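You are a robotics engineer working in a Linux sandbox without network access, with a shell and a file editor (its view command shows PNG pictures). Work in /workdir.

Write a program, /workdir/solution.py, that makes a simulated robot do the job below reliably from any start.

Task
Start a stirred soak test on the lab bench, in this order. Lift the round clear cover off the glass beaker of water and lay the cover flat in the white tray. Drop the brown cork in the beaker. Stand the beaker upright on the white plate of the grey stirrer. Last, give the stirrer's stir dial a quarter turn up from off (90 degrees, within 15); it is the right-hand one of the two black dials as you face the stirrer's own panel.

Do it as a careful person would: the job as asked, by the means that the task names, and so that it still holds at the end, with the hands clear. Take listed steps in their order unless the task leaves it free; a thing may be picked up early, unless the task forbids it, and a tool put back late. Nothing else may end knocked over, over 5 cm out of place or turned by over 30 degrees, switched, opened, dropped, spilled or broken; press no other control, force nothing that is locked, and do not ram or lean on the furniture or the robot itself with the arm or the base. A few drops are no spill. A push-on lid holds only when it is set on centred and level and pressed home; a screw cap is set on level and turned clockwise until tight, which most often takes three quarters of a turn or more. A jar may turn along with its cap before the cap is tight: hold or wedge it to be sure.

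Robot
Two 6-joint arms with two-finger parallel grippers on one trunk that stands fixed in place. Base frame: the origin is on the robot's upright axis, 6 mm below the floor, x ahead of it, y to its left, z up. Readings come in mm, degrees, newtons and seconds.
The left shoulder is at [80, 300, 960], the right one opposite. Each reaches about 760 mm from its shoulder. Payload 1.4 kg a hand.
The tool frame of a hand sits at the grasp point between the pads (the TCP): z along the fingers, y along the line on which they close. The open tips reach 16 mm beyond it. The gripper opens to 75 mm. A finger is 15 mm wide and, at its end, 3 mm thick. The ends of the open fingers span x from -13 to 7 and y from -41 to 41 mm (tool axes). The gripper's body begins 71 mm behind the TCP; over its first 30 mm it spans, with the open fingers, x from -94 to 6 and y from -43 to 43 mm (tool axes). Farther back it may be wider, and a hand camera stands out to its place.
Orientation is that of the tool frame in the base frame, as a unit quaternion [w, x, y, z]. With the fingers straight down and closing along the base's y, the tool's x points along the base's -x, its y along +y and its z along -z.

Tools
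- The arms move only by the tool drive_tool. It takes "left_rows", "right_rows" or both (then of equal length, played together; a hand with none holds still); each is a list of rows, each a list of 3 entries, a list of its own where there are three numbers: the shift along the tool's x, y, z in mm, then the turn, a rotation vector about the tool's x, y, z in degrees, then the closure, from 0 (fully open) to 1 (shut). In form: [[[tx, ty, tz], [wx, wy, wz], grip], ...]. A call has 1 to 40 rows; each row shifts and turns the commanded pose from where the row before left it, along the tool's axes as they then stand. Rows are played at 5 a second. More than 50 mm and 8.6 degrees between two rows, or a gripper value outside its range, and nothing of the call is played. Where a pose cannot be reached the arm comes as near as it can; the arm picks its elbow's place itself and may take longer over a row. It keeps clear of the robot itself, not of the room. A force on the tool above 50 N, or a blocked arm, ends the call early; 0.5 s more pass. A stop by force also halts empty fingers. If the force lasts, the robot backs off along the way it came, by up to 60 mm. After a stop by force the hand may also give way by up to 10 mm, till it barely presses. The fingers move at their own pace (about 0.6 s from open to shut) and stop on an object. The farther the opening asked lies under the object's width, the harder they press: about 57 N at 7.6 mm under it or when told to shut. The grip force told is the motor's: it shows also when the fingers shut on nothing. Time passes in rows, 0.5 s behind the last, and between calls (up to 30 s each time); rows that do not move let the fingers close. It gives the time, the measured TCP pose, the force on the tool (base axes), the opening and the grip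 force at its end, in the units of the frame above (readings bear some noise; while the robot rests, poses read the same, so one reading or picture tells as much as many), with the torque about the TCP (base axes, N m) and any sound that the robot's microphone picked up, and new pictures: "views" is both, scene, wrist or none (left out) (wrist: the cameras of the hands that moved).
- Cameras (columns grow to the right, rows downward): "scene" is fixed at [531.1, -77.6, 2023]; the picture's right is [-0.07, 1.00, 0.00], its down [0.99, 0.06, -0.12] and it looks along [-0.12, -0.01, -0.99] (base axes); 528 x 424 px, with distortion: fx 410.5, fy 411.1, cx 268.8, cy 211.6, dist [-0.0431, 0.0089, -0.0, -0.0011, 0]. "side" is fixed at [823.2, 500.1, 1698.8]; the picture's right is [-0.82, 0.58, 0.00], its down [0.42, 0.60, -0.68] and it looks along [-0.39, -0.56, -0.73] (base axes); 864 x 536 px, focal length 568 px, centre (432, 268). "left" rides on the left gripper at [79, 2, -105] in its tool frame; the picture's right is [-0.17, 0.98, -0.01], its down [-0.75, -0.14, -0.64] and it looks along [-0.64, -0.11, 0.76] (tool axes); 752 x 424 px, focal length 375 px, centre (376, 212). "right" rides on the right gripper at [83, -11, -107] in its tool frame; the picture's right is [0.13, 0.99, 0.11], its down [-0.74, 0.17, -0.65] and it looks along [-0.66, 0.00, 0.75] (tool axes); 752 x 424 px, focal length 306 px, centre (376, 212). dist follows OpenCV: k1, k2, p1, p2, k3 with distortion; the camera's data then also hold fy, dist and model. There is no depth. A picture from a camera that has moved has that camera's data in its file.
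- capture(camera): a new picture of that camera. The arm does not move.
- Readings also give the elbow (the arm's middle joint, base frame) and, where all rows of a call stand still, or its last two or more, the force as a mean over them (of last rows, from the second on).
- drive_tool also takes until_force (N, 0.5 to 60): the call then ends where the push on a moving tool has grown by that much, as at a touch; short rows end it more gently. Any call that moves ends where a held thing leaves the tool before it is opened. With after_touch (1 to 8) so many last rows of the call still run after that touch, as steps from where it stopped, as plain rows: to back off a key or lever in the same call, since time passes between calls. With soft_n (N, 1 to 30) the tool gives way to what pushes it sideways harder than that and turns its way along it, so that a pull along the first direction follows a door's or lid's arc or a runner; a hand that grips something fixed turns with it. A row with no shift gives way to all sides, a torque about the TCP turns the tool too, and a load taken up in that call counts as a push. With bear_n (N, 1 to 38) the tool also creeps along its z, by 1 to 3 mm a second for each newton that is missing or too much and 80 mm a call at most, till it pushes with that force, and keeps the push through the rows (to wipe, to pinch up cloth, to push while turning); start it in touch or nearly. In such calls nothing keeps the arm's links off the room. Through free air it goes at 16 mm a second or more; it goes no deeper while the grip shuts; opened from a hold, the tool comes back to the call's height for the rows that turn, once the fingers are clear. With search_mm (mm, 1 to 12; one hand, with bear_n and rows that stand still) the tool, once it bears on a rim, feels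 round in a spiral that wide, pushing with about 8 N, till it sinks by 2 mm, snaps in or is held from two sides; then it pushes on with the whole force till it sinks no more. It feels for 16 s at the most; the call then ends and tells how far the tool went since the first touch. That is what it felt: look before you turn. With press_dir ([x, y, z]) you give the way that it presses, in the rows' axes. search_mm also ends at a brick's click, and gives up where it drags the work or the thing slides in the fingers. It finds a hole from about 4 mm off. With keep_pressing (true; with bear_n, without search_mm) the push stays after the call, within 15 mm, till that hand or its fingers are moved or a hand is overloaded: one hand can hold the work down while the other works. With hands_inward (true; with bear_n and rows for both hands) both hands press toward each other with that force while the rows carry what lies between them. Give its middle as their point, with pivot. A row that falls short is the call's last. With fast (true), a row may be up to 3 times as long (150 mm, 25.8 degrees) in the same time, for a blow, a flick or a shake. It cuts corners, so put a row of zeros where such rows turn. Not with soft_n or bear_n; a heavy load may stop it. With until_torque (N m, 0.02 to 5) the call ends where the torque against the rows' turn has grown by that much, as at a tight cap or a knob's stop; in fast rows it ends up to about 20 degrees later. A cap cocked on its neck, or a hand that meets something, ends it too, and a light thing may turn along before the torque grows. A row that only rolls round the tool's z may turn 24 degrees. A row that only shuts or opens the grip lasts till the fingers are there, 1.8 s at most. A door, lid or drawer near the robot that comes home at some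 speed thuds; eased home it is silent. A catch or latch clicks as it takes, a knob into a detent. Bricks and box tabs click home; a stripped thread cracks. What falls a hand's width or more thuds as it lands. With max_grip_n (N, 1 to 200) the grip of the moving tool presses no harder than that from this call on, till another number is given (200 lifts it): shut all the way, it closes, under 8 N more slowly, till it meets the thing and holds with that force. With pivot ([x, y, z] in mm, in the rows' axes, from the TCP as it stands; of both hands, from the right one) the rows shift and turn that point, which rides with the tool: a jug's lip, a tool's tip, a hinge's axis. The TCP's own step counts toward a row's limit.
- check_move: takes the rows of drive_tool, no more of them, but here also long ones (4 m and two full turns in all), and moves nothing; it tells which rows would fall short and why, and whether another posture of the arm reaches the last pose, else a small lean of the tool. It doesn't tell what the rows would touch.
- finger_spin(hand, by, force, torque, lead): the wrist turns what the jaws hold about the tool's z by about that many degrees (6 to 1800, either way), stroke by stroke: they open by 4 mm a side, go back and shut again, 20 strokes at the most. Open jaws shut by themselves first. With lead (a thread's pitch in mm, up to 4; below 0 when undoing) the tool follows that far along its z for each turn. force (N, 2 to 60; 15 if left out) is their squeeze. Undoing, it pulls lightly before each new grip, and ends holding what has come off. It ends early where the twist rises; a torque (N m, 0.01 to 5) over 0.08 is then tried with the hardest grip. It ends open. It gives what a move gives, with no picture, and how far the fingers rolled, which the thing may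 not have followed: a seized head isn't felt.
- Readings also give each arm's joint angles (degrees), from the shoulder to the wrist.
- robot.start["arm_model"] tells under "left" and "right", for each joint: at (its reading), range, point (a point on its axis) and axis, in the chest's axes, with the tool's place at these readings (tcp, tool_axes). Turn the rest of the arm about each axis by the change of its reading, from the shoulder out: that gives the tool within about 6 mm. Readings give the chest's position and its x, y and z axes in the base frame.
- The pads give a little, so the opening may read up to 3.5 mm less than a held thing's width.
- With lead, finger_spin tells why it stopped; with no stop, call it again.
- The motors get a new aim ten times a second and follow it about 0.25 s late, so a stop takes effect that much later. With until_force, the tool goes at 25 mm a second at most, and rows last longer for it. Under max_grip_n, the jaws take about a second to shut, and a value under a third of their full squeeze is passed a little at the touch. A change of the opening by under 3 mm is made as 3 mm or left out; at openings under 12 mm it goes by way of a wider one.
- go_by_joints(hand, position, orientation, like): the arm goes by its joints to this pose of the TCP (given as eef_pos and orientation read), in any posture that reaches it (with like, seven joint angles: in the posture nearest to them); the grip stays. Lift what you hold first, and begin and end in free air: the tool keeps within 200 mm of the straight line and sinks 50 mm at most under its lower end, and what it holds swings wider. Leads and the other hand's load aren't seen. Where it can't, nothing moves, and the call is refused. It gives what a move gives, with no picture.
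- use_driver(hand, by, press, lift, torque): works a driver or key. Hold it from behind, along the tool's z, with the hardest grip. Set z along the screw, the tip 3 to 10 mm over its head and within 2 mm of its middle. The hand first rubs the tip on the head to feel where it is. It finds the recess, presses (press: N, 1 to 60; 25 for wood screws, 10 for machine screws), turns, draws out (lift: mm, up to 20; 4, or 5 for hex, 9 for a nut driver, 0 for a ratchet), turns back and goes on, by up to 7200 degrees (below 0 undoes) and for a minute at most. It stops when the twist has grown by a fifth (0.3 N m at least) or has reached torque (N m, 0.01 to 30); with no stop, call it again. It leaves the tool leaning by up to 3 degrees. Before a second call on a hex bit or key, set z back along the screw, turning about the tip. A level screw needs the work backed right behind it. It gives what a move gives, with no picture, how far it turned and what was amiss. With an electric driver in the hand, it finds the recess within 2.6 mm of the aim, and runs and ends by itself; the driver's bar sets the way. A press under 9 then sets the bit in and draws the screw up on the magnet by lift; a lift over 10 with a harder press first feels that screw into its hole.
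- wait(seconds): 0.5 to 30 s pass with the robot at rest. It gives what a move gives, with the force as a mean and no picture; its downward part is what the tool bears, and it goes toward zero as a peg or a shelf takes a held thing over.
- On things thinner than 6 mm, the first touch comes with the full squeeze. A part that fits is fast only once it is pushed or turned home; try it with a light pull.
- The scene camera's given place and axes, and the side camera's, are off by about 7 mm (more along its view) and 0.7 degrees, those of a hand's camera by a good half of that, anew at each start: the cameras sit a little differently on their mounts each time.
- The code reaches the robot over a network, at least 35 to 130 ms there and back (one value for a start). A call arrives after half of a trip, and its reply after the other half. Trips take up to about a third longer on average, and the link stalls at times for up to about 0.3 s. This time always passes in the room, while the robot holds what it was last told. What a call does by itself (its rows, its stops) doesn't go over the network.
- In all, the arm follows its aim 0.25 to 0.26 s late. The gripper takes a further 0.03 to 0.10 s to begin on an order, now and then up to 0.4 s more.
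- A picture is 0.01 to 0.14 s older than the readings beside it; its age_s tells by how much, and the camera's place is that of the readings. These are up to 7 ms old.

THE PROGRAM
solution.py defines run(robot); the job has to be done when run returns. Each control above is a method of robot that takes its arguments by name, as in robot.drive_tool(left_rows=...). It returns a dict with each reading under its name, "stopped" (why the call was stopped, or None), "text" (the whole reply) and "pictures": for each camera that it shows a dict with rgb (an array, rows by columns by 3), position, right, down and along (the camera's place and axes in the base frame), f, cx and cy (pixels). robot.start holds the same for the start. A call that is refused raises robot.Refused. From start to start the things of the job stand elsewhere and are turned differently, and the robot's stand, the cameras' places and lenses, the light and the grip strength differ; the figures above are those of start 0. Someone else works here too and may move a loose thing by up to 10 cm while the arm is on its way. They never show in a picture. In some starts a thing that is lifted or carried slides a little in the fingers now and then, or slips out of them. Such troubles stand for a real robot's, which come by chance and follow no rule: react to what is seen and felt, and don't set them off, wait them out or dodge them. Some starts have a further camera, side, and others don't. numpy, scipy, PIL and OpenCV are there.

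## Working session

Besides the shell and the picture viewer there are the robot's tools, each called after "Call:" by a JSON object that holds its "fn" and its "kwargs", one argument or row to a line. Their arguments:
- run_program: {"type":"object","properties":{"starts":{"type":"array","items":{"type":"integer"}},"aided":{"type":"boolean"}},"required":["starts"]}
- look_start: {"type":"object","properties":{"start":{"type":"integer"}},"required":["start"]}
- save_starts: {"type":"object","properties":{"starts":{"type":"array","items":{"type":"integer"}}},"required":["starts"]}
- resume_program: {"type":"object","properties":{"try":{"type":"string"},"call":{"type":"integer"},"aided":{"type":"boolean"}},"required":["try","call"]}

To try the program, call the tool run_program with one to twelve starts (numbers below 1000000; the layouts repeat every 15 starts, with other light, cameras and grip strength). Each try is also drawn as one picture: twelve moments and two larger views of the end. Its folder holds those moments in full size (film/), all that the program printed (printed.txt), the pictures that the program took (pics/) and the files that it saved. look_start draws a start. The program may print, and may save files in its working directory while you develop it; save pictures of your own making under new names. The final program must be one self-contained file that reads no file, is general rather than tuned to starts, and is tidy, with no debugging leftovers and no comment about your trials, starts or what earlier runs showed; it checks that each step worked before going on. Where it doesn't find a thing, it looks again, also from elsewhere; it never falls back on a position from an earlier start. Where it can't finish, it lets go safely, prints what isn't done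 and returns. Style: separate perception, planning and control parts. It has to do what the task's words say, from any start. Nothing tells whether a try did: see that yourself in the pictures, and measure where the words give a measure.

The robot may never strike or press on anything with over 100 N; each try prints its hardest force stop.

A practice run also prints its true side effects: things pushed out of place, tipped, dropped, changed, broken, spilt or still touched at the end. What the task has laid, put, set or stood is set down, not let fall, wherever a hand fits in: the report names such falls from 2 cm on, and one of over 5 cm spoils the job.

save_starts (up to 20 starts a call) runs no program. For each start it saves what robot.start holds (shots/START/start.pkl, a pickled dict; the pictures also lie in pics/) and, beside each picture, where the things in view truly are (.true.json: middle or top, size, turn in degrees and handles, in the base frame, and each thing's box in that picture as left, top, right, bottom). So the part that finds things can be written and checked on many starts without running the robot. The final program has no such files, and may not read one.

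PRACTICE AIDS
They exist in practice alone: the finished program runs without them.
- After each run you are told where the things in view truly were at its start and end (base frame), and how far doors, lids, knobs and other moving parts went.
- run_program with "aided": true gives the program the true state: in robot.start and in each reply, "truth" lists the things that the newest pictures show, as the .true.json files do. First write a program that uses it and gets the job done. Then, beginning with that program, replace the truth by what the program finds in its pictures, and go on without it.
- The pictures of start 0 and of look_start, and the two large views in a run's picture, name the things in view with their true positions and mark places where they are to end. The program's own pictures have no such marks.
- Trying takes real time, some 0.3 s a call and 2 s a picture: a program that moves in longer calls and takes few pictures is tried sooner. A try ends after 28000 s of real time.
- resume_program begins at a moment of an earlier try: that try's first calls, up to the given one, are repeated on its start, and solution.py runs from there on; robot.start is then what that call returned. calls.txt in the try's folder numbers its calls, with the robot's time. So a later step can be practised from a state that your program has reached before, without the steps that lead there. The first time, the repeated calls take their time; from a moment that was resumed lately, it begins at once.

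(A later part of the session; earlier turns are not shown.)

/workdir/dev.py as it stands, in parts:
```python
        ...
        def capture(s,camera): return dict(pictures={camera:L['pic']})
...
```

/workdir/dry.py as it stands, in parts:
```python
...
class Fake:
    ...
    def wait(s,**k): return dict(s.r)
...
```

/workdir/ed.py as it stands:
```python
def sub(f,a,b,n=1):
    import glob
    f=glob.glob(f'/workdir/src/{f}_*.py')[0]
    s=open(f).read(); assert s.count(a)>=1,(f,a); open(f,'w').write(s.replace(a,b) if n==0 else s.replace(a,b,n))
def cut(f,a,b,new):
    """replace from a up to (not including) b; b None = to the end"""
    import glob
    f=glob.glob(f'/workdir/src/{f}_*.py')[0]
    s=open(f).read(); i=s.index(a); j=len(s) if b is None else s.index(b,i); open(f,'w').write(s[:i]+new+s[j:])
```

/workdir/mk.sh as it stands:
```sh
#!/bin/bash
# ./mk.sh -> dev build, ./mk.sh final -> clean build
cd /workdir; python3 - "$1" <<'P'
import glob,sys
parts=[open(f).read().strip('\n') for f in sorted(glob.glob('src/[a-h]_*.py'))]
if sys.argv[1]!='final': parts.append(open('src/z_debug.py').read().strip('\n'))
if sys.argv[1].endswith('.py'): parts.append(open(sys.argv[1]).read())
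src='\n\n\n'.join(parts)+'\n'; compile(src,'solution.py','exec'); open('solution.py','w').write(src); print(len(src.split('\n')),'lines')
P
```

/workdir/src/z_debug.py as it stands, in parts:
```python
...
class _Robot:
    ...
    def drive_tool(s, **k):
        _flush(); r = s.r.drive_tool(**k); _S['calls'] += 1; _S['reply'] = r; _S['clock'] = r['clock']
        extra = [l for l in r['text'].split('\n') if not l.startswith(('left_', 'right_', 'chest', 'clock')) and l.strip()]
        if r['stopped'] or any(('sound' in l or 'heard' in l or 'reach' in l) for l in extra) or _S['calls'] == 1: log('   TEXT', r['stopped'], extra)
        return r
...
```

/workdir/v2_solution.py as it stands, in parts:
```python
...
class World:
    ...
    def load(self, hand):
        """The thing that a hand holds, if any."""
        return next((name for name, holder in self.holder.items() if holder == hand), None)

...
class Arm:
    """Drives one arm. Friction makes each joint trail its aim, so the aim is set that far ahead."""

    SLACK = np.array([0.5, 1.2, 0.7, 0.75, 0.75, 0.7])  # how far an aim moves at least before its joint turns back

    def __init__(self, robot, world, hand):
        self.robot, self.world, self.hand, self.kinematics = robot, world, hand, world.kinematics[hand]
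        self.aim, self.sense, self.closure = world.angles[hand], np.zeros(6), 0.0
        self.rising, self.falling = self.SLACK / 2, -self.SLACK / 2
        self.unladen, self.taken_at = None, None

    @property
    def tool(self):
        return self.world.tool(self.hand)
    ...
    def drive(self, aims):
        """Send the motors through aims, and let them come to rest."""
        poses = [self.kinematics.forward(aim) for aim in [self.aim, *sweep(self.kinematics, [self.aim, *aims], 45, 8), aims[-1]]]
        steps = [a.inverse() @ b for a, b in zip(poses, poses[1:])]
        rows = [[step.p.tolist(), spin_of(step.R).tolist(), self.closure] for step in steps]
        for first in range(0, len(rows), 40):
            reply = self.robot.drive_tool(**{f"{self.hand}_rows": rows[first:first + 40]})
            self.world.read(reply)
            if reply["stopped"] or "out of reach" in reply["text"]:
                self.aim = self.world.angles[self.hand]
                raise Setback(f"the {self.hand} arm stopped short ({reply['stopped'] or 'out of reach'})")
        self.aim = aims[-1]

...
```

View /workdir/v/a.png

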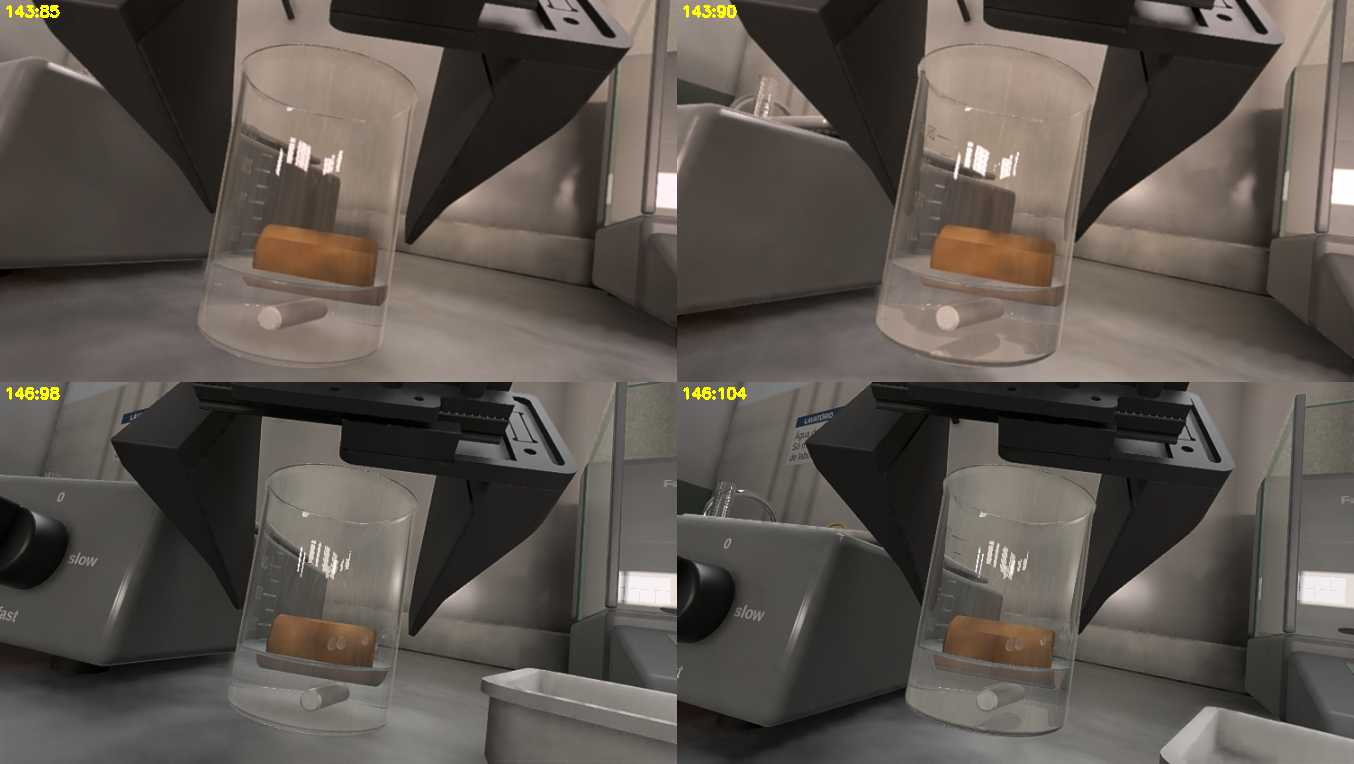

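```bash
cd /workdir && cat > probe.sh <<'E'
#!/bin/bash
# probe.sh FORCE STEP : throw-away solution.py that lifts the held beaker
cat > /workdir/solution.py <<P
import numpy as np
from scipy.spatial.transform import Rotation
def run(robot):
    r=robot.start; h=max(('left','right'),key=lambda h:r[h+'_gripper_force'])
    R=Rotation.from_quat(np.roll(r[h+'_orientation'],-1)).as_matrix(); z=r[h+'_eef_pos'][2]
    r=robot.drive_tool(**{h+'_rows':[[(R[2]*$2).tolist(),[0,0,0],1]]*int(150/$2)},max_grip_n=$1)
    print('F $1 step $2 rose',round(r[h+'_eef_pos'][2]-z),r[h+'_opening'],r[h+'_gripper_force'],r['stopped'],[l for l in r['text'].split('\n') if 'sound' in l or 'heard' in l])
    robot.wait(seconds=2)
P
E
chmod +x probe.sh; ./probe.sh 20 8
```

```text
(no output)
```

Call:
{"fn": "resume_program", "kwargs": {
  "try": "025_start146",
  "call": 85
}}

```text
start 146: the program ran to its end; ended at 170 s after 2 calls; force stops 0; side effects: something was spilt; picture: runs/026_start146/film.png
truly, at the start (base frame, mm): sample pot lid middle [680.0, -127.0, 948.0], turned -169.0 degrees; white weighing tray top [714.0, -281.0, 858.0], turned 82.0 degrees; agglomerate cork middle [618.0, 242.0, 865.0], turned 180.0 degrees; lab beaker middle [681.0, -126.0, 900.0], turned -169.0 degrees; plate top [744.0, 56.0, 950.0], turned -77.0 degrees; stirrer plate stir dial middle [607.0, -22.0, 902.0], turned to 0.0 degrees (shut 0.0, open 180.0); lab bottle middle [603.0, 405.0, 917.0], turned -114.0 degrees; cap middle [603.0, 405.0, 973.0], turned -114.0 degrees; stirrer plate heat dial middle [587.0, 63.0, 902.0], turned to 270.0 degrees (shut 270.0, open 0.0); weighing tray middle [714.0, -281.0, 868.0], turned 82.0 degrees; wet bench left drawer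 middle [687.0, 333.0, 745.0], slid to 0.0 (shut 0.0, open 319.0); wet bench right drawer middle [686.0, -273.0, 745.0], slid to 0.0 (shut 0.0, open 319.0); water jug middle [600.0, -575.0, 929.0], turned -37.0 degrees; sponge middle [642.0, 589.0, 870.0]; stirrer plate middle [729.0, 52.0, 902.0], turned -77.0 degrees
truly, at the end (base frame, mm): sample pot lid middle [720.0, -281.0, 860.0], turned 178.0 degrees; white weighing tray top [714.0, -281.0, 858.0], turned 82.0 degrees; agglomerate cork middle [670.0, -104.0, 879.0], turned -168.0 degrees; lab beaker middle [677.0, -103.0, 900.0], turned -175.0 degrees; plate top [744.0, 56.0, 950.0], turned -77.0 degrees; stirrer plate stir dial middle [607.0, -22.0, 902.0], turned to 0.0 degrees (shut 0.0, open 180.0); stirrer plate middle [729.0, 52.0, 902.0], turned -77.0 degrees; weighing tray middle [714.0, -281.0, 868.0], turned 82.0 degrees; stirrer plate heat dial middle [587.0, 63.0, 902.0], turned to 270.0 degrees (shut 270.0, open 0.0); wet bench right drawer middle [686.0, -273.0, 745.0], slid to 0.0 (shut 0.0, open 319.0); lab balance tare button middle [878.0, -423.0, 913.0], slid to -0.0 (shut 0.0, open 2.0); balance pan middle [982.0, -362.0, 944.0], turned -86.0 degrees; cap middle [603.0, 405.0, 973.0], turned -114.0 degrees; lab bottle middle [603.0, 405.0, 917.0], turned -114.0 degrees
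truly, parts that move: stirrer plate stir dial turns from 0 (shut) to 180 (open) degrees: 0 at the start, 0 to 0 on the way, 0 at the end; stirrer plate heat dial turns from 270 (shut) to 0 (open) degrees: 270 at the start, 270 to 270 on the way, 270 at the end; wet bench left drawer slides from 0 (shut) to 319 (open) mm: 0 at the start, 0 to 0 on the way, 0 at the end; wet bench right drawer slides from 0 (shut) to 319 (open) mm: 0 at the start, 0 to 0 on the way, 0 at the end; lab balance tare button slides from 0 (shut) to 2 (open) mm: -0 at the start, -0 to -0 on the way, -0 at the end; lab balance side door slides from 0 (shut) to 104 (open) mm: 0 at the start, 0 to 0 on the way, 0 at the end
F 20 step 8 rose 106 52.8 0.1 stopped in row 12 (right hand): the held thing left the tool; the commanded pose is now the measured one []
```

Call:
{"fn": "resume_program", "kwargs": {
  "try": "021_start11",
  "call": 87
}}

```text
start 11: the program ran to its end; ended at 191 s after 2 calls; force stops 0; side effects: none; picture: runs/027_start11/film.png
truly, at the start (base frame, mm): sample pot lid middle [680.0, -127.0, 948.0], turned -169.0 degrees; white weighing tray top [714.0, -281.0, 858.0], turned 82.0 degrees; agglomerate cork middle [618.0, 242.0, 865.0], turned 180.0 degrees; lab beaker middle [681.0, -126.0, 900.0], turned -169.0 degrees; plate top [744.0, 56.0, 950.0], turned -77.0 degrees; stirrer plate stir dial middle [607.0, -22.0, 902.0], turned to 0.0 degrees (shut 0.0, open 180.0); lab bottle middle [603.0, 405.0, 917.0], turned -114.0 degrees; cap middle [603.0, 405.0, 973.0], turned -114.0 degrees; stirrer plate heat dial middle [587.0, 63.0, 902.0], turned to 270.0 degrees (shut 270.0, open 0.0); weighing tray middle [714.0, -281.0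, 868.0], turned 82.0 degrees; wet bench left drawer middle [687.0, 333.0, 745.0], slid to 0.0 (shut 0.0, open 319.0); wet bench right drawer middle [686.0, -273.0, 745.0], slid to -0.0 (shut 0.0, open 319.0); water jug middle [600.0, -575.0, 929.0], turned -37.0 degrees; sponge middle [642.0, 589.0, 870.0]; stirrer plate middle [729.0, 52.0, 902.0], turned -77.0 degrees
truly, at the end (base frame, mm): sample pot lid middle [719.0, -281.0, 860.0], turned 175.0 degrees; white weighing tray top [714.0, -281.0, 858.0], turned 82.0 degrees; agglomerate cork middle [685.0, -115.0, 879.0], turned 25.0 degrees; lab beaker middle [693.0, -115.0, 900.0], turned -159.0 degrees; plate top [744.0, 56.0, 950.0], turned -77.0 degrees; stirrer plate stir dial middle [607.0, -22.0, 902.0], turned to 0.0 degrees (shut 0.0, open 180.0); stirrer plate middle [729.0, 52.0, 902.0], turned -77.0 degrees; weighing tray middle [714.0, -281.0, 868.0], turned 82.0 degrees; stirrer plate heat dial middle [587.0, 63.0, 902.0], turned to 270.0 degrees (shut 270.0, open 0.0); wet bench right drawer middle [686.0, -273.0, 745.0], slid to -0.0 (shut 0.0, open 319.0); lab balance tare button middle [878.0, -423.0, 913.0], slid to -0.0 (shut 0.0, open 2.0); balance pan middle [982.0, -362.0, 944.0], turned -86.0 degrees; cap middle [603.0, 405.0, 973.0], turned -114.0 degrees; lab bottle middle [603.0, 405.0, 917.0], turned -114.0 degrees
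truly, parts that move: stirrer plate stir dial turns from 0 (shut) to 180 (open) degrees: 0 at the start, 0 to 0 on the way, 0 at the end; stirrer plate heat dial turns from 270 (shut) to 0 (open) degrees: 270 at the start, 270 to 270 on the way, 270 at the end; wet bench left drawer slides from 0 (shut) to 319 (open) mm: 0 at the start, 0 to 0 on the way, 0 at the end; wet bench right drawer slides from 0 (shut) to 319 (open) mm: -0 at the start, -0 to -0 on the way, -0 at the end; lab balance tare button slides from 0 (shut) to 2 (open) mm: -0 at the start, -0 to -0 on the way, -0 at the end; lab balance side door slides from 0 (shut) to 104 (open) mm: 0 at the start, 0 to 0 on the way, 0 at the end
F 20 step 8 rose 114 40.9 0.1 stopped in row 11 (right hand): the held thing left the tool; the commanded pose is now the measured one []
```

Call:
{"fn": "resume_program", "kwargs": {
  "try": "018_start62",
  "call": 115
}}

```text
start 62: the program ran to its end; ended at 247 s after 2 calls; force stops 0; side effects: beaker tipped; spilled 48 ml or g; something was spilt; picture: runs/028_start62/film.png
truly, at the start (base frame, mm): sample pot lid middle [651.0, 130.0, 923.0], turned -167.0 degrees; white weighing tray top [611.0, -62.0, 836.0], turned 180.0 degrees; agglomerate cork middle [546.0, 491.0, 843.0], turned -174.0 degrees; lab beaker middle [653.0, 130.0, 876.0], turned -167.0 degrees; plate top [674.0, 312.0, 925.0], turned -84.0 degrees; stirrer plate stir dial middle [532.0, 256.0, 878.0], turned to 0.0 degrees (shut 0.0, open 180.0); stirrer plate heat dial middle [524.0, 339.0, 878.0], turned to 270.0 degrees (shut 270.0, open 0.0); stirrer plate middle [659.0, 310.0, 879.0], turned -84.0 degrees; water jug middle [681.0, -223.0,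 904.0], turned -79.0 degrees; soak jar middle [624.0, -517.0, 888.0], turned -107.0 degrees; weighing tray middle [611.0, -62.0, 847.0], turned 180.0 degrees; lab bottle middle [531.0, 630.0, 891.0], turned -110.0 degrees; cap middle [531.0, 630.0, 944.0], turned -110.0 degrees; wet bench left drawer middle [604.0, 585.0, 726.0], slid to 0.0 (shut 0.0, open 310.0); soak jar middle [734.0, -516.0, 888.0], turned -132.0 degrees; wet bench right drawer middle [662.0, -1.0, 726.0], slid to -0.0 (shut 0.0, open 310.0)
truly, at the end (base frame, mm): sample pot lid middle [615.0, -59.0, 838.0], turned 179.0 degrees; white weighing tray top [611.0, -62.0, 836.0], turned 180.0 degrees; agglomerate cork middle [718.0, 187.0, 845.0], turned -62.0 degrees; lab beaker middle [690.0, 148.0, 863.0], turned 145.0 degrees; plate top [674.0, 312.0, 925.0], turned -84.0 degrees; stirrer plate stir dial middle [532.0, 256.0, 878.0], turned to 0.0 degrees (shut 0.0, open 180.0); stirrer plate middle [659.0, 310.0, 879.0], turned -84.0 degrees; weighing tray middle [611.0, -62.0, 847.0], turned 180.0 degrees; stirrer plate heat dial middle [524.0, 339.0, 878.0], turned to 270.0 degrees (shut 270.0, open 0.0); wet bench right drawer middle [662.0, -1.0, 726.0], slid to -0.0 (shut 0.0, open 310.0); lab balance tare button middle [861.0, -127.0, 889.0], slid to -0.0 (shut 0.0, open 2.0); water jug middle [681.0, -223.0, 904.0], turned -79.0 degrees; balance pan middle [956.0, -66.0, 919.0], turned -36.0 degrees; lab balance side door middle [976.0, -154.0, 1011.0], slid to 0.0 (shut 0.0, open 101.0)
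truly, parts that move: stirrer plate stir dial turns from 0 (shut) to 180 (open) degrees: 0 at the start, 0 to 0 on the way, 0 at the end; stirrer plate heat dial turns from 270 (shut) to 0 (open) degrees: 270 at the start, 270 to 270 on the way, 270 at the end; wet bench left drawer slides from 0 (shut) to 310 (open) mm: 0 at the start, 0 to 0 on the way, 0 at the end; wet bench right drawer slides from 0 (shut) to 310 (open) mm: -0 at the start, -0 to -0 on the way, -0 at the end; lab balance tare button slides from 0 (shut) to 2 (open) mm: -0 at the start, -0 to -0 on the way, -0 at the end; lab balance side door slides from 0 (shut) to 101 (open) mm: 0 at the start, 0 to 0 on the way, 0 at the end
F 20 step 8 rose 102 51.6 0.0 stopped in row 11 (left hand): the held thing left the tool; the commanded pose is now the measured one []
```

```bash
cd /workdir && cat > solution.py <<'P'
import numpy as np
from scipy.spatial.transform import Rotation
def run(robot):
    r=robot.start; h=max(('left','right'),key=lambda h:r[h+'_gripper_force'])
    R=Rotation.from_quat(np.roll(r[h+'_orientation'],-1)).as_matrix()
    def show(r): print(r['clock'],r[h+'_eef_pos'][2],r[h+'_opening'],r[h+'_gripper_force'],[(t['centre'],t.get('tilt')) for t in r.get('truth') or [] if t['name']=='lab beaker'])
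    for i in range(7):
        r=robot.drive_tool(**{h+'_rows':[[(R[2]*20).tolist(),[0,0,0],1]]},views='wrist'); show(r)
        if r['stopped'] or r[h+'_gripper_force']<10: break
    for i in range(10): show(robot.capture(camera=h))
P
```

```text
(no output)
```

Call:
{"fn": "resume_program", "kwargs": {
  "try": "018_start62",
  "call": 115,
  "aided": true
}}

```text
start 62: the program crashed; ended at 244 s after 4 calls; force stops 0; side effects: none; picture: runs/029_start62/film.png
truly, at the start (base frame, mm): sample pot lid middle [651.0, 130.0, 923.0], turned -167.0 degrees; white weighing tray top [611.0, -62.0, 836.0], turned 180.0 degrees; agglomerate cork middle [546.0, 491.0, 843.0], turned -174.0 degrees; lab beaker middle [653.0, 130.0, 876.0], turned -167.0 degrees; plate top [674.0, 312.0, 925.0], turned -84.0 degrees; stirrer plate stir dial middle [532.0, 256.0, 878.0], turned to 0.0 degrees (shut 0.0, open 180.0); stirrer plate heat dial middle [524.0, 339.0, 878.0], turned to 270.0 degrees (shut 270.0, open 0.0); stirrer plate middle [659.0, 310.0, 879.0], turned -84.0 degrees; water jug middle [681.0, -223.0, 904.0], turned -79.0 degrees; soak jar middle [624.0, -517.0, 888.0], turned -107.0 degrees; weighing tray middle [611.0, -62.0, 847.0], turned 180.0 degrees; lab bottle middle [531.0, 630.0, 891.0], turned -110.0 degrees; cap middle [531.0, 630.0, 944.0], turned -110.0 degrees; wet bench left drawer middle [604.0, 585.0, 726.0], slid to 0.0 (shut 0.0, open 310.0); soak jar middle [734.0, -516.0, 888.0], turned -132.0 degrees; wet bench right drawer middle [662.0, -1.0, 726.0], slid to -0.0 (shut 0.0, open 310.0)
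truly, at the end (base frame, mm): sample pot lid middle [615.0, -59.0, 838.0], turned 179.0 degrees; white weighing tray top [611.0, -62.0, 836.0], turned 180.0 degrees; agglomerate cork middle [656.0, 126.0, 863.0], turned 106.0 degrees; lab beaker middle [659.0, 127.0, 883.0], turned -163.0 degrees; plate top [674.0, 312.0, 925.0], turned -84.0 degrees; stirrer plate stir dial middle [532.0, 256.0, 878.0], turned to 0.0 degrees (shut 0.0, open 180.0); stirrer plate middle [659.0, 310.0, 879.0], turned -84.0 degrees; weighing tray middle [611.0, -62.0, 847.0], turned 180.0 degrees; stirrer plate heat dial middle [524.0, 339.0, 878.0], turned to 270.0 degrees (shut 270.0, open 0.0); wet bench right drawer middle [662.0, -1.0, 726.0], slid to -0.0 (shut 0.0, open 310.0); lab balance tare button middle [861.0, -127.0, 889.0], slid to -0.0 (shut 0.0, open 2.0); water jug middle [681.0, -223.0, 904.0], turned -79.0 degrees; balance pan middle [956.0, -66.0, 919.0], turned -36.0 degrees; lab balance side door middle [976.0, -154.0, 1011.0], slid to 0.0 (shut 0.0, open 101.0)
truly, parts that move: stirrer plate stir dial turns from 0 (shut) to 180 (open) degrees: 0 at the start, 0 to 0 on the way, 0 at the end; stirrer plate heat dial turns from 270 (shut) to 0 (open) degrees: 270 at the start, 270 to 270 on the way, 270 at the end; wet bench left drawer slides from 0 (shut) to 310 (open) mm: 0 at the start, 0 to 0 on the way, 0 at the end; wet bench right drawer slides from 0 (shut) to 310 (open) mm: -0 at the start, -0 to -0 on the way, -0 at the end; lab balance tare button slides from 0 (shut) to 2 (open) mm: -0 at the start, -0 to -0 on the way, -0 at the end; lab balance side door slides from 0 (shut) to 101 (open) mm: 0 at the start, 0 to 0 on the way, 0 at the end
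242.1 931.3 63.6 60.3 [([654.0, 130.0, 913.0], 1)]
242.8 949.3 63.6 59.8 [([654.0, 130.0, 931.0], 1)]
243.6 968.7 64.4 0.4 [([654.0, 129.0, 907.0], 1)]
Traceback (most recent call last):
  File "solution.py", line 10, in run
    for i in range(10): show(robot.capture(camera=h))
                        ~~~~^^^^^^^^^^^^^^^^^^^^^^^^^
  File "solution.py", line 6, in show
    def show(r): print(r['clock'],r[h+'_eef_pos'][2],r[h+'_opening'],r[h+'_gripper_force'],[(t['centre'],t.get('tilt')) for t in r.get('truth') or [] if t['name']=='lab beaker'])
                       ~^^^^^^^^^
KeyError: 'clock'
```

```bash
cd /workdir && sed -i "s/print(r\['clock'\],r\[h+'_eef_pos'\]\[2\],r\[h+'_opening'\],r\[h+'_gripper_force'\],/print(r.get('clock'),r.get(h+'_eef_pos'),r.get(h+'_opening'),r.get(h+'_gripper_force'),/" solution.py && grep -n print solution.py
```

```text
6:    def show(r): print(r.get('clock'),r.get(h+'_eef_pos'),r.get(h+'_opening'),r.get(h+'_gripper_force'),[(t['centre'],t.get('tilt')) for t in r.get('truth') or [] if t['name']=='lab beaker'])
```

Call:
{"fn": "resume_program", "kwargs": {
  "try": "018_start62",
  "call": 115,
  "aided": true
}}

```text
start 62: the program ran to its end; ended at 244 s after 13 calls; force stops 0; side effects: none; picture: runs/030_start62/film.png
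truly, at the start (base frame, mm): sample pot lid middle [651.0, 130.0, 923.0], turned -167.0 degrees; white weighing tray top [611.0, -62.0, 836.0], turned 180.0 degrees; agglomerate cork middle [546.0, 491.0, 843.0], turned -174.0 degrees; lab beaker middle [653.0, 130.0, 876.0], turned -167.0 degrees; plate top [674.0, 312.0, 925.0], turned -84.0 degrees; stirrer plate stir dial middle [532.0, 256.0, 878.0], turned to 0.0 degrees (shut 0.0, open 180.0); stirrer plate heat dial middle [524.0, 339.0, 878.0], turned to 270.0 degrees (shut 270.0, open 0.0); stirrer plate middle [659.0, 310.0, 879.0], turned -84.0 degrees; water jug middle [681.0, -223.0, 904.0], turned -79.0 degrees; soak jar middle [624.0, -517.0, 888.0], turned -107.0 degrees; weighing tray middle [611.0, -62.0, 847.0], turned 180.0 degrees; lab bottle middle [531.0, 630.0, 891.0], turned -110.0 degrees; cap middle [531.0, 630.0, 944.0], turned -110.0 degrees; wet bench left drawer middle [604.0, 585.0, 726.0], slid to 0.0 (shut 0.0, open 310.0); soak jar middle [734.0, -516.0, 888.0], turned -132.0 degrees; wet bench right drawer middle [662.0, -1.0, 726.0], slid to -0.0 (shut 0.0, open 310.0)
truly, at the end (base frame, mm): sample pot lid middle [615.0, -59.0, 838.0], turned 179.0 degrees; white weighing tray top [611.0, -62.0, 836.0], turned 180.0 degrees; lab beaker middle [659.0, 121.0, 876.0], turned -173.0 degrees; plate top [674.0, 312.0, 925.0], turned -84.0 degrees; stirrer plate stir dial middle [532.0, 256.0, 878.0], turned to 0.0 degrees (shut 0.0, open 180.0); stirrer plate middle [659.0, 310.0, 879.0], turned -84.0 degrees; weighing tray middle [611.0, -62.0, 847.0], turned 180.0 degrees; stirrer plate heat dial middle [524.0, 339.0, 878.0], turned to 270.0 degrees (shut 270.0, open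 0.0); wet bench right drawer middle [662.0, -1.0, 726.0], slid to -0.0 (shut 0.0, open 310.0); lab balance tare button middle [861.0, -127.0, 889.0], slid to -0.0 (shut 0.0, open 2.0); water jug middle [681.0, -223.0, 904.0], turned -79.0 degrees; balance pan middle [956.0, -66.0, 919.0], turned -36.0 degrees; lab balance side door middle [976.0, -154.0, 1011.0], slid to 0.0 (shut 0.0, open 101.0)
truly, parts that move: stirrer plate stir dial turns from 0 (shut) to 180 (open) degrees: 0 at the start, 0 to 0 on the way, 0 at the end; stirrer plate heat dial turns from 270 (shut) to 0 (open) degrees: 270 at the start, 270 to 270 on the way, 270 at the end; wet bench left drawer slides from 0 (shut) to 310 (open) mm: 0 at the start, 0 to 0 on the way, 0 at the end; wet bench right drawer slides from 0 (shut) to 310 (open) mm: -0 at the start, -0 to -0 on the way, -0 at the end; lab balance tare button slides from 0 (shut) to 2 (open) mm: -0 at the start, -0 to -0 on the way, -0 at the end; lab balance side door slides from 0 (shut) to 101 (open) mm: 0 at the start, 0 to 0 on the way, 0 at the end
242.1 [646.7, 127.5, 930.7] 63.6 60.3 [([654.0, 130.0, 912.0], 1)]
242.8 [646.4, 128.4, 949.4] 63.6 59.5 [([653.0, 130.0, 931.0], 1)]
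243.6 [646.1, 127.9, 968.9] 64.4 0.1 [([653.0, 129.0, 904.0], 1)]
None None None None [([655.0, 126.0, 882.0], 7)]
None None None None [([658.0, 118.0, 887.0], 17)]
None None None None [([659.0, 113.0, 887.0], 20)]
None None None None [([659.0, 115.0, 883.0], 11)]
None None None None [([659.0, 118.0, 880.0], 4)]
None None None None [([659.0, 118.0, 877.0], 2)]
None None None None [([659.0, 118.0, 877.0], 2)]
None None None None [([659.0, 118.0, 877.0], 1)]
None None None None [([659.0, 120.0, 877.0], 1)]
None None None None [([659.0, 121.0, 876.0], 0)]
```

```bash
cd /workdir && tail -13 runs/030_start62/calls.txt | awk '{printf "%s:%s ",$2,substr($4,1,3)}'; ls runs/030_start62/pics | grep png | tr '\n' ' '
```

```text
242.1:dri 242.8:dri 243.6:dri 243.7:cap 243.7:cap 243.7:cap 243.8:cap 243.8:cap 243.9:cap 243.9:cap 244.0:cap 244.0:cap 244.1:cap 139_left.png 140_left.png 141_left.png 142_left.png 143_left.png 144_left.png 145_left.png 146_left.png 147_left.png 148_left.png 149_left.png 150_left.png 151_left.png 152_left.png 
```

```bash
cd /workdir && python3 - <<'P'
from ed import *
sub('f','''before its joint turns back
''','''before its joint turns back
    BRISK, GENTLE = (45, 8), (10, 3)  # the tool's longest stride and swing in one row
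''')
sub('f','''        """Send the motors through aims, and let them come to rest."""
''','''        """Send the motors through aims, gently if the hand holds the open beaker, and let them come to rest."""
        pace = self.GENTLE if self.world.load(self.hand) == "beaker" else self.BRISK
''')
sub('f','[self.aim, *aims], 45, 8)','[self.aim, *aims], *pace)')
P
./mk.sh final && cp solution.py v3_solution.py && diff v2_solution.py solution.py; md5sum solution.py
```

```text
1821 lines
1415a1416
>     BRISK, GENTLE = (45, 8), (10, 3)  # the tool's longest stride and swing in one row
1436,1437c1437,1439
<         """Send the motors through aims, and let them come to rest."""
<         poses = [self.kinematics.forward(aim) for aim in [self.aim, *sweep(self.kinematics, [self.aim, *aims], 45, 8), aims[-1]]]
---
>         """Send the motors through aims, gently if the hand holds the open beaker, and let them come to rest."""
>         pace = self.GENTLE if self.world.load(self.hand) == "beaker" else self.BRISK
>         poses = [self.kinematics.forward(aim) for aim in [self.aim, *sweep(self.kinematics, [self.aim, *aims], *pace), aims[-1]]]
67182f277a97009dffc867c7c6536aa9  solution.py
```

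Call:
{"fn": "run_program", "kwargs": {
  "starts": [148,149,150,151,152,153,154,155]
}}

```text
start 148: the program ran to its end; ended at 214 s after 109 calls; force stops 0; side effects: none; picture: runs/031_start148/film.png
truly, at the start (base frame, mm): sample pot lid middle [648.0, -3.0, 953.0], turned -171.0 degrees; white weighing tray top [613.0, -185.0, 862.0], turned -102.0 degrees; agglomerate cork middle [552.0, 353.0, 869.0], turned -176.0 degrees; lab beaker middle [650.0, -3.0, 904.0], turned -171.0 degrees; plate top [675.0, 190.0, 955.0], turned -82.0 degrees; stirrer plate stir dial middle [530.0, 127.0, 906.0], turned to 0.0 degrees (shut 0.0, open 180.0); stirrer plate heat dial middle [518.0, 214.0, 906.0], turned to 270.0 degrees (shut 270.0, open 0.0); weighing tray middle [613.0, -185.0, 873.0], turned -102.0 degrees; water jug middle [631.0, -388.0, 937.0], turned -72.0 degrees; lab bottle middle [542.0, 516.0, 929.0], turned -89.0 degrees; cap middle [542.0, 516.0, 993.0], turned -89.0 degrees; stirrer plate middle [661.0, 188.0, 907.0], turned -82.0 degrees; wet bench left drawer middle [615.0, 451.0, 747.0], slid to 0.0 (shut 0.0, open 323.0); wet bench right drawer middle [659.0, -162.0, 747.0], slid to -0.0 (shut 0.0, open 323.0); sponge middle [542.0, 699.0, 874.0]
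truly, at the end (base frame, mm): sample pot lid middle [621.0, -186.0, 864.0], turned 153.0 degrees; white weighing tray top [613.0, -185.0, 862.0], turned -102.0 degrees; agglomerate cork middle [682.0, 193.0, 981.0], turned 168.0 degrees; lab beaker middle [680.0, 190.0, 1002.0], turned -174.0 degrees; plate top [676.0, 190.0, 955.0], turned -82.0 degrees; stirrer plate stir dial middle [530.0, 127.0, 906.0], turned to 89.9 degrees (shut 0.0, open 180.0); stirrer plate heat dial middle [518.0, 214.0, 906.0], turned to 270.0 degrees (shut 270.0, open 0.0); lab bottle middle [542.0, 516.0, 929.0], turned -89.0 degrees; water jug middle [631.0, -388.0, 937.0], turned -72.0 degrees
truly, parts that move: stirrer plate stir dial turns from 0 (shut) to 180 (open) degrees: 0 at the start, 0 to 90.3 on the way, 89.9 at the end; stirrer plate heat dial turns from 270 (shut) to 0 (open) degrees: 270 at the start, 270 to 270 on the way, 270 at the end; wet bench left drawer slides from 0 (shut) to 323 (open) mm: 0 at the start, 0 to 0 on the way, 0 at the end; wet bench right drawer slides from 0 (shut) to 323 (open) mm: -0 at the start, -0 to -0 on the way, -0 at the end; lab balance tare button slides from 0 (shut) to 2 (open) mm: -0 at the start, -0 to -0 on the way, -0 at the end; lab balance side door slides from 0 (shut) to 105 (open) mm: 0 at the start, 0 to 0 on the way, 0 at the end
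All steps are done.

start 149: the program ran to its end; ended at 246 s after 127 calls; force stops 0; side effects: none; picture: runs/031_start149/film.png
truly, at the start (base frame, mm): sample pot lid middle [512.0, -480.0, 938.0], turned 115.0 degrees; white weighing tray top [359.0, -622.0, 848.0], turned -51.0 degrees; agglomerate cork middle [745.0, -195.0, 856.0], turned 128.0 degrees; lab beaker middle [512.0, -482.0, 890.0], turned 115.0 degrees; plate top [667.0, -386.0, 941.0], turned -155.0 degrees; stirrer plate stir dial middle [565.0, -267.0, 892.0], turned to 0.0 degrees (shut 0.0, open 180.0); water jug middle [171.0, -733.0, 920.0], turned -93.0 degrees; weighing tray middle [359.0, -622.0, 859.0], turned -51.0 degrees; wet bench right drawer middle [384.0, -566.0, 736.0], slid to 0.0 (shut 0.0, open 318.0); lab balance tare button middle [385.0, -809.0, 903.0], slid to -0.0 (shut 0.0, open 2.0); soak jar middle [-79.0, -821.0, 898.0], turned -156.0 degrees; soak jar middle [-18.0, -914.0, 898.0], turned -180.0 degrees; soak jar middle [61.0, -984.0, 898.0], turned -168.0 degrees
truly, at the end (base frame, mm): sample pot lid middle [362.0, -624.0, 851.0], turned 111.0 degrees; white weighing tray top [359.0, -621.0, 848.0], turned -51.0 degrees; lab beaker middle [672.0, -387.0, 986.0], turned 138.0 degrees; plate top [667.0, -386.0, 941.0], turned -155.0 degrees; stirrer plate stir dial middle [565.0, -267.0, 892.0], turned to 90.0 degrees (shut 0.0, open 180.0)
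truly, parts that move: stirrer plate stir dial turns from 0 (shut) to 180 (open) degrees: 0 at the start, 0 to 90.1 on the way, 90 at the end; wet bench right drawer slides from 0 (shut) to 318 (open) mm: 0 at the start, 0 to 0 on the way, 0 at the end; lab balance tare button slides from 0 (shut) to 2 (open) mm: -0 at the start, -0 to -0 on the way, -0 at the end; stirrer plate heat dial turns from 270 (shut) to 0 (open) degrees: 270 at the start, 270 to 270 on the way, 270 at the end; lab balance side door slides from 0 (shut) to 104 (open) mm: 0 at the start, 0 to 0 on the way, 0 at the end; wet bench left drawer slides from 0 (shut) to 318 (open) mm: 0 at the start, 0 to 0 on the way, 0 at the end
Setback: the right arm stopped short (stopped in row 5 (right hand): the held thing left the tool; the commanded pose is now the measured one)
All steps are done.
The beaker fell from the fingers on the way, so water may have been spilt.

start 150: the program ran to its end; ended at 297 s after 143 calls; force stops 0; side effects: none; picture: runs/031_start150/film.png
truly, at the start (base frame, mm): sample pot lid middle [644.0, -151.0, 1038.0], turned -174.0 degrees; white weighing tray top [582.0, -381.0, 939.0], turned 99.0 degrees; agglomerate cork middle [606.0, 256.0, 947.0], turned 173.0 degrees; lab beaker middle [646.0, -151.0, 985.0], turned -174.0 degrees; plate top [698.0, 51.0, 1040.0], turned -98.0 degrees; stirrer plate stir dial middle [527.0, 28.0, 987.0], turned to 0.0 degrees (shut 0.0, open 180.0); stirrer plate heat dial middle [541.0, 122.0, 987.0], turned to 270.0 degrees (shut 270.0, open 0.0); lab bottle middle [618.0, 432.0, 1003.0], turned -48.0 degrees; weighing tray middle [582.0, -381.0, 951.0], turned 99.0 degrees; wet bench left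 drawer middle [693.0, 346.0, 816.0], slid to 0.0 (shut 0.0, open 350.0); wet bench right drawer middle [613.0, -313.0, 816.0], slid to -0.0 (shut 0.0, open 350.0); cap middle [618.0, 432.0, 1064.0], turned -48.0 degrees; water jug middle [490.0, -572.0, 1012.0], turned -57.0 degrees; stirrer plate middle [682.0, 53.0, 988.0], turned -98.0 degrees; sponge middle [675.0, 632.0, 952.0]
truly, at the end (base frame, mm): sample pot lid middle [589.0, -382.0, 942.0], turned 163.0 degrees; white weighing tray top [582.0, -381.0, 939.0], turned 99.0 degrees; agglomerate cork middle [682.0, 43.0, 1068.0], turned -55.0 degrees; lab beaker middle [682.0, 39.0, 1091.0], turned -150.0 degrees; plate top [698.0, 51.0, 1040.0], turned -98.0 degrees; stirrer plate stir dial middle [527.0, 28.0, 987.0], turned to 89.9 degrees (shut 0.0, open 180.0); water jug middle [490.0, -572.0, 1012.0], turned -57.0 degrees; stirrer plate heat dial middle [541.0, 122.0, 987.0], turned to 270.0 degrees (shut 270.0, open 0.0); weighing tray middle [582.0, -381.0, 951.0], turned 99.0 degrees; cap middle [618.0, 432.0, 1064.0], turned -48.0 degrees; lab bottle middle [618.0, 432.0, 1003.0], turned -48.0 degrees
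truly, parts that move: stirrer plate stir dial turns from 0 (shut) to 180 (open) degrees: 0 at the start, 0 to 90.2 on the way, 89.9 at the end; stirrer plate heat dial turns from 270 (shut) to 0 (open) degrees: 270 at the start, 270 to 270 on the way, 270 at the end; wet bench left drawer slides from 0 (shut) to 350 (open) mm: 0 at the start, 0 to 0 on the way, 0 at the end; wet bench right drawer slides from 0 (shut) to 350 (open) mm: -0 at the start, -0 to -0 on the way, -0 at the end; lab balance tare button slides from 0 (shut) to 2 (open) mm: -0 at the start, -0 to -0 on the way, -0 at the end; lab balance side door slides from 0 (shut) to 114 (open) mm: 0 at the start, 0 to 0 on the way, 0 at the end
All steps are done.

start 151: the program ran to its end; ended at 220 s after 104 calls; force stops 0; side effects: none; picture: runs/031_start151/film.png
truly, at the start (base frame, mm): sample pot lid middle [658.0, -138.0, 933.0], turned -169.0 degrees; white weighing tray top [531.0, -255.0, 843.0], turned 80.0 degrees; agglomerate cork middle [584.0, 228.0, 851.0], turned -180.0 degrees; lab beaker middle [660.0, -138.0, 885.0], turned -169.0 degrees; plate top [695.0, 48.0, 935.0], turned -102.0 degrees; stirrer plate stir dial middle [539.0, 36.0, 887.0], turned to 0.0 degrees (shut 0.0, open 180.0); weighing tray middle [531.0, -255.0, 853.0], turned 80.0 degrees; lab bottle middle [567.0, 391.0, 907.0], turned -90.0 degrees; cap middle [567.0, 391.0, 967.0], turned -90.0 degrees; stirrer plate heat dial middle [557.0, 120.0, 887.0], turned to 270.0 degrees (shut 270.0, open 0.0); water jug middle [613.0, -507.0, 906.0], turned -35.0 degrees; wet bench right drawer middle [653.0, -283.0, 731.0], slid to 0.0 (shut 0.0, open 317.0); wet bench left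 drawer middle [652.0, 319.0, 731.0], slid to 0.0 (shut 0.0, open 317.0); sponge middle [598.0, 564.0, 855.0]; stirrer plate middle [680.0, 51.0, 887.0], turned -102.0 degrees; measuring cylinder middle [775.0, 507.0, 959.0], turned 171.0 degrees
truly, at the end (base frame, mm): sample pot lid middle [530.0, -254.0, 845.0], turned 168.0 degrees; white weighing tray top [531.0, -255.0, 843.0], turned 80.0 degrees; agglomerate cork middle [678.0, 39.0, 960.0], turned -171.0 degrees; lab beaker middle [680.0, 40.0, 980.0], turned -125.0 degrees; plate top [695.0, 48.0, 935.0], turned -102.0 degrees; stirrer plate stir dial middle [539.0, 36.0, 887.0], turned to 90.0 degrees (shut 0.0, open 180.0); cap middle [567.0, 391.0, 967.0], turned -90.0 degrees; weighing tray middle [531.0, -255.0, 853.0], turned 80.0 degrees; lab bottle middle [567.0, 391.0, 907.0], turned -90.0 degrees; stirrer plate heat dial middle [557.0, 120.0, 887.0], turned to 270.0 degrees (shut 270.0, open 0.0)
truly, parts that move: stirrer plate stir dial turns from 0 (shut) to 180 (open) degrees: 0 at the start, 0 to 90.1 on the way, 90 at the end; stirrer plate heat dial turns from 270 (shut) to 0 (open) degrees: 270 at the start, 270 to 270 on the way, 270 at the end; wet bench right drawer slides from 0 (shut) to 317 (open) mm: 0 at the start, 0 to 0 on the way, 0 at the end; wet bench left drawer slides from 0 (shut) to 317 (open) mm: 0 at the start, 0 to 0 on the way, 0 at the end; lab balance tare button slides from 0 (shut) to 2 (open) mm: -0 at the start, -0 to -0 on the way, -0 at the end
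All steps are done.

start 152: the program ran to its end; ended at 199 s after 103 calls; force stops 0; side effects: none; picture: runs/031_start152/film.png
truly, at the start (base frame, mm): sample pot lid middle [651.0, 130.0, 923.0], turned -167.0 degrees; white weighing tray top [611.0, -62.0, 836.0], turned 180.0 degrees; agglomerate cork middle [546.0, 491.0, 843.0], turned -174.0 degrees; lab beaker middle [653.0, 130.0, 876.0], turned -167.0 degrees; plate top [674.0, 312.0, 925.0], turned -84.0 degrees; stirrer plate stir dial middle [532.0, 256.0, 878.0], turned to 0.0 degrees (shut 0.0, open 180.0); stirrer plate heat dial middle [524.0, 339.0, 878.0], turned to 270.0 degrees (shut 270.0, open 0.0); stirrer plate middle [659.0, 310.0, 879.0], turned -84.0 degrees; water jug middle [681.0, -223.0, 904.0], turned -79.0 degrees; soak jar middle [624.0, -517.0, 888.0], turned -107.0 degrees; weighing tray middle [611.0, -62.0, 847.0], turned 180.0 degrees; lab bottle middle [531.0, 630.0, 891.0], turned -110.0 degrees; cap middle [531.0, 630.0, 944.0], turned -110.0 degrees; wet bench left drawer middle [604.0, 585.0, 726.0], slid to 0.0 (shut 0.0, open 310.0); wet bench right drawer middle [662.0, -1.0, 726.0], slid to -0.0 (shut 0.0, open 310.0)
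truly, at the end (base frame, mm): sample pot lid middle [618.0, -62.0, 838.0], turned -177.0 degrees; white weighing tray top [611.0, -62.0, 836.0], turned 180.0 degrees; agglomerate cork middle [681.0, 311.0, 950.0], turned 165.0 degrees; lab beaker middle [677.0, 312.0, 970.0], turned -170.0 degrees; plate top [674.0, 312.0, 925.0], turned -84.0 degrees; stirrer plate stir dial middle [532.0, 256.0, 878.0], turned to 90.0 degrees (shut 0.0, open 180.0); stirrer plate heat dial middle [524.0, 339.0, 878.0], turned to 270.0 degrees (shut 270.0, open 0.0)
truly, parts that move: stirrer plate stir dial turns from 0 (shut) to 180 (open) degrees: 0 at the start, 0 to 90 on the way, 90 at the end; stirrer plate heat dial turns from 270 (shut) to 0 (open) degrees: 270 at the start, 270 to 270 on the way, 270 at the end; wet bench left drawer slides from 0 (shut) to 310 (open) mm: 0 at the start, 0 to 0 on the way, 0 at the end; wet bench right drawer slides from 0 (shut) to 310 (open) mm: -0 at the start, -0 to -0 on the way, -0 at the end; lab balance tare button slides from 0 (shut) to 2 (open) mm: -0 at the start, -0 to -0 on the way, -0 at the end; lab balance side door slides from 0 (shut) to 101 (open) mm: 0 at the start, 0 to 0 on the way, 0 at the end
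All steps are done.

start 153: the program ran to its end; ended at 209 s after 102 calls; force stops 0; side effects: none; picture: runs/031_start153/film.png
truly, at the start (base frame, mm): sample pot lid middle [489.0, -512.0, 1059.0], turned 146.0 degrees; white weighing tray top [258.0, -638.0, 958.0], turned -119.0 degrees; agglomerate cork middle [680.0, -145.0, 967.0], turned 140.0 degrees; lab beaker middle [491.0, -513.0, 1005.0], turned 146.0 degrees; plate top [637.0, -387.0, 1062.0], turned -137.0 degrees; stirrer plate stir dial middle [486.0, -297.0, 1008.0], turned to 0.0 degrees (shut 0.0, open 180.0); weighing tray middle [258.0, -638.0, 970.0], turned -119.0 degrees; wet bench right drawer middle [373.0, -638.0, 833.0], slid to 0.0 (shut 0.0, open 357.0); water jug middle [120.0, -807.0, 1031.0], turned 177.0 degrees; stirrer plate heat dial middle [556.0, -231.0, 1008.0], turned to 270.0 degrees (shut 270.0, open 0.0); stirrer plate middle [625.0, -374.0, 1008.0], turned -137.0 degrees
truly, at the end (base frame, mm): sample pot lid middle [262.0, -647.0, 961.0], turned 113.0 degrees; white weighing tray top [258.0, -638.0, 958.0], turned -119.0 degrees; agglomerate cork middle [637.0, -384.0, 1091.0], turned -22.0 degrees; lab beaker middle [641.0, -388.0, 1113.0], turned 164.0 degrees; plate top [637.0, -387.0, 1062.0], turned -137.0 degrees; stirrer plate stir dial middle [486.0, -297.0, 1008.0], turned to 89.7 degrees (shut 0.0, open 180.0); stirrer plate heat dial middle [556.0, -231.0, 1008.0], turned to 270.0 degrees (shut 270.0, open 0.0); weighing tray middle [258.0, -638.0, 970.0], turned -119.0 degrees; stirrer plate middle [625.0, -374.0, 1008.0], turned -137.0 degrees
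truly, parts that move: stirrer plate stir dial turns from 0 (shut) to 180 (open) degrees: 0 at the start, 0 to 89.7 on the way, 89.7 at the end; wet bench right drawer slides from 0 (shut) to 357 (open) mm: 0 at the start, 0 to 0 on the way, 0 at the end; stirrer plate heat dial turns from 270 (shut) to 0 (open) degrees: 270 at the start, 270 to 270 on the way, 270 at the end; lab balance tare button slides from 0 (shut) to 2 (open) mm: -0 at the start, -0 to -0 on the way, -0 at the end; wet bench left drawer slides from 0 (shut) to 357 (open) mm: 0 at the start, 0 to 0 on the way, 0 at the end
All steps are done.

start 154: the program ran to its end; ended at 211 s after 104 calls; force stops 0; side effects: none; picture: runs/031_start154/film.png
truly, at the start (base frame, mm): sample pot lid middle [618.0, 82.0, 898.0], turned -167.0 degrees; white weighing tray top [582.0, -172.0, 812.0], turned -9.0 degrees; agglomerate cork middle [548.0, 425.0, 819.0], turned -179.0 degrees; lab beaker middle [620.0, 82.0, 852.0], turned -167.0 degrees; plate top [659.0, 266.0, 901.0], turned -79.0 degrees; stirrer plate stir dial middle [525.0, 199.0, 854.0], turned to 0.0 degrees (shut 0.0, open 180.0); stirrer plate heat dial middle [509.0, 281.0, 854.0], turned to 270.0 degrees (shut 270.0, open 0.0); water jug middle [601.0, -368.0, 874.0], turned -56.0 degrees; weighing tray middle [582.0, -172.0, 822.0], turned -9.0 degrees; stirrer plate middle [645.0, 264.0, 854.0], turned -79.0 degrees; lab bottle middle [532.0, 558.0, 875.0], turned -141.0 degrees; cap middle [532.0, 558.0, 935.0], turned -141.0 degrees; soak jar middle [560.0, -562.0, 855.0], turned -61.0 degrees; wet bench left drawer middle [613.0, 514.0, 703.0], slid to 0.0 (shut 0.0, open 307.0); wet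 bench right drawer middle [625.0, -69.0, 703.0], slid to 0.0 (shut 0.0, open 307.0); soak jar middle [659.0, -577.0, 855.0], turned -72.0 degrees
truly, at the end (base frame, mm): sample pot lid middle [589.0, -170.0, 814.0], turned 172.0 degrees; white weighing tray top [582.0, -172.0, 812.0], turned -9.0 degrees; agglomerate cork middle [668.0, 264.0, 925.0], turned 156.0 degrees; lab beaker middle [663.0, 267.0, 945.0], turned -178.0 degrees; plate top [659.0, 266.0, 901.0], turned -79.0 degrees; stirrer plate stir dial middle [525.0, 199.0, 854.0], turned to 90.0 degrees (shut 0.0, open 180.0); stirrer plate heat dial middle [509.0, 281.0, 854.0], turned to 270.0 degrees (shut 270.0, open 0.0); cap middle [532.0, 558.0, 935.0], turned -141.0 degrees; water jug middle [601.0, -368.0, 874.0], turned -56.0 degrees
truly, parts that move: stirrer plate stir dial turns from 0 (shut) to 180 (open) degrees: 0 at the start, 0 to 90.1 on the way, 90 at the end; stirrer plate heat dial turns from 270 (shut) to 0 (open) degrees: 270 at the start, 270 to 270 on the way, 270 at the end; wet bench left drawer slides from 0 (shut) to 307 (open) mm: 0 at the start, 0 to 0 on the way, 0 at the end; wet bench right drawer slides from 0 (shut) to 307 (open) mm: 0 at the start, 0 to 0 on the way, 0 at the end; lab balance tare button slides from 0 (shut) to 2 (open) mm: -0 at the start, -0 to -0 on the way, -0 at the end; lab balance side door slides from 0 (shut) to 100 (open) mm: 0 at the start, 0 to 0 on the way, 0 at the end
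All steps are done.

start 155: the program ran to its end; ended at 200 s after 104 calls; force stops 0; side effects: none; picture: runs/031_start155/film.png
truly, at the start (base frame, mm): sample pot lid middle [506.0, -473.0, 941.0], turned 152.0 degrees; white weighing tray top [354.0, -518.0, 851.0], turned -43.0 degrees; agglomerate cork middle [704.0, -159.0, 859.0], turned 136.0 degrees; lab beaker middle [508.0, -474.0, 893.0], turned 152.0 degrees; plate top [659.0, -365.0, 944.0], turned -153.0 degrees; stirrer plate stir dial middle [553.0, -250.0, 895.0], turned to 0.0 degrees (shut 0.0, open 180.0); water jug middle [215.0, -689.0, 915.0], turned -128.0 degrees; weighing tray middle [354.0, -518.0, 861.0], turned -43.0 degrees; wet bench right drawer middle [395.0, -574.0, 739.0], slid to 0.0 (shut 0.0, open 318.0); lab balance tare button middle [428.0, -814.0, 906.0], slid to -0.0 (shut 0.0, open 2.0); soak jar middle [-27.0, -885.0, 899.0], turned -179.0 degrees
truly, at the end (base frame, mm): sample pot lid middle [359.0, -519.0, 854.0], turned 147.0 degrees; white weighing tray top [354.0, -518.0, 851.0], turned -43.0 degrees; agglomerate cork middle [660.0, -368.0, 969.0], turned 23.0 degrees; lab beaker middle [664.0, -367.0, 989.0], turned -172.0 degrees; plate top [659.0, -365.0, 944.0], turned -153.0 degrees; stirrer plate stir dial middle [553.0, -250.0, 895.0], turned to 89.7 degrees (shut 0.0, open 180.0); weighing tray middle [354.0, -518.0, 861.0], turned -43.0 degrees; water jug middle [215.0, -689.0, 915.0], turned -128.0 degrees
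truly, parts that move: stirrer plate stir dial turns from 0 (shut) to 180 (open) degrees: 0 at the start, 0 to 89.7 on the way, 89.7 at the end; wet bench right drawer slides from 0 (shut) to 318 (open) mm: 0 at the start, 0 to 0 on the way, 0 at the end; lab balance tare button slides from 0 (shut) to 2 (open) mm: -0 at the start, -0 to -0 on the way, -0 at the end; stirrer plate heat dial turns from 270 (shut) to 0 (open) degrees: 270 at the start, 270 to 270 on the way, 270 at the end; wet bench left drawer slides from 0 (shut) to 318 (open) mm: 0 at the start, 0 to 0 on the way, 0 at the end
All steps are done.
```

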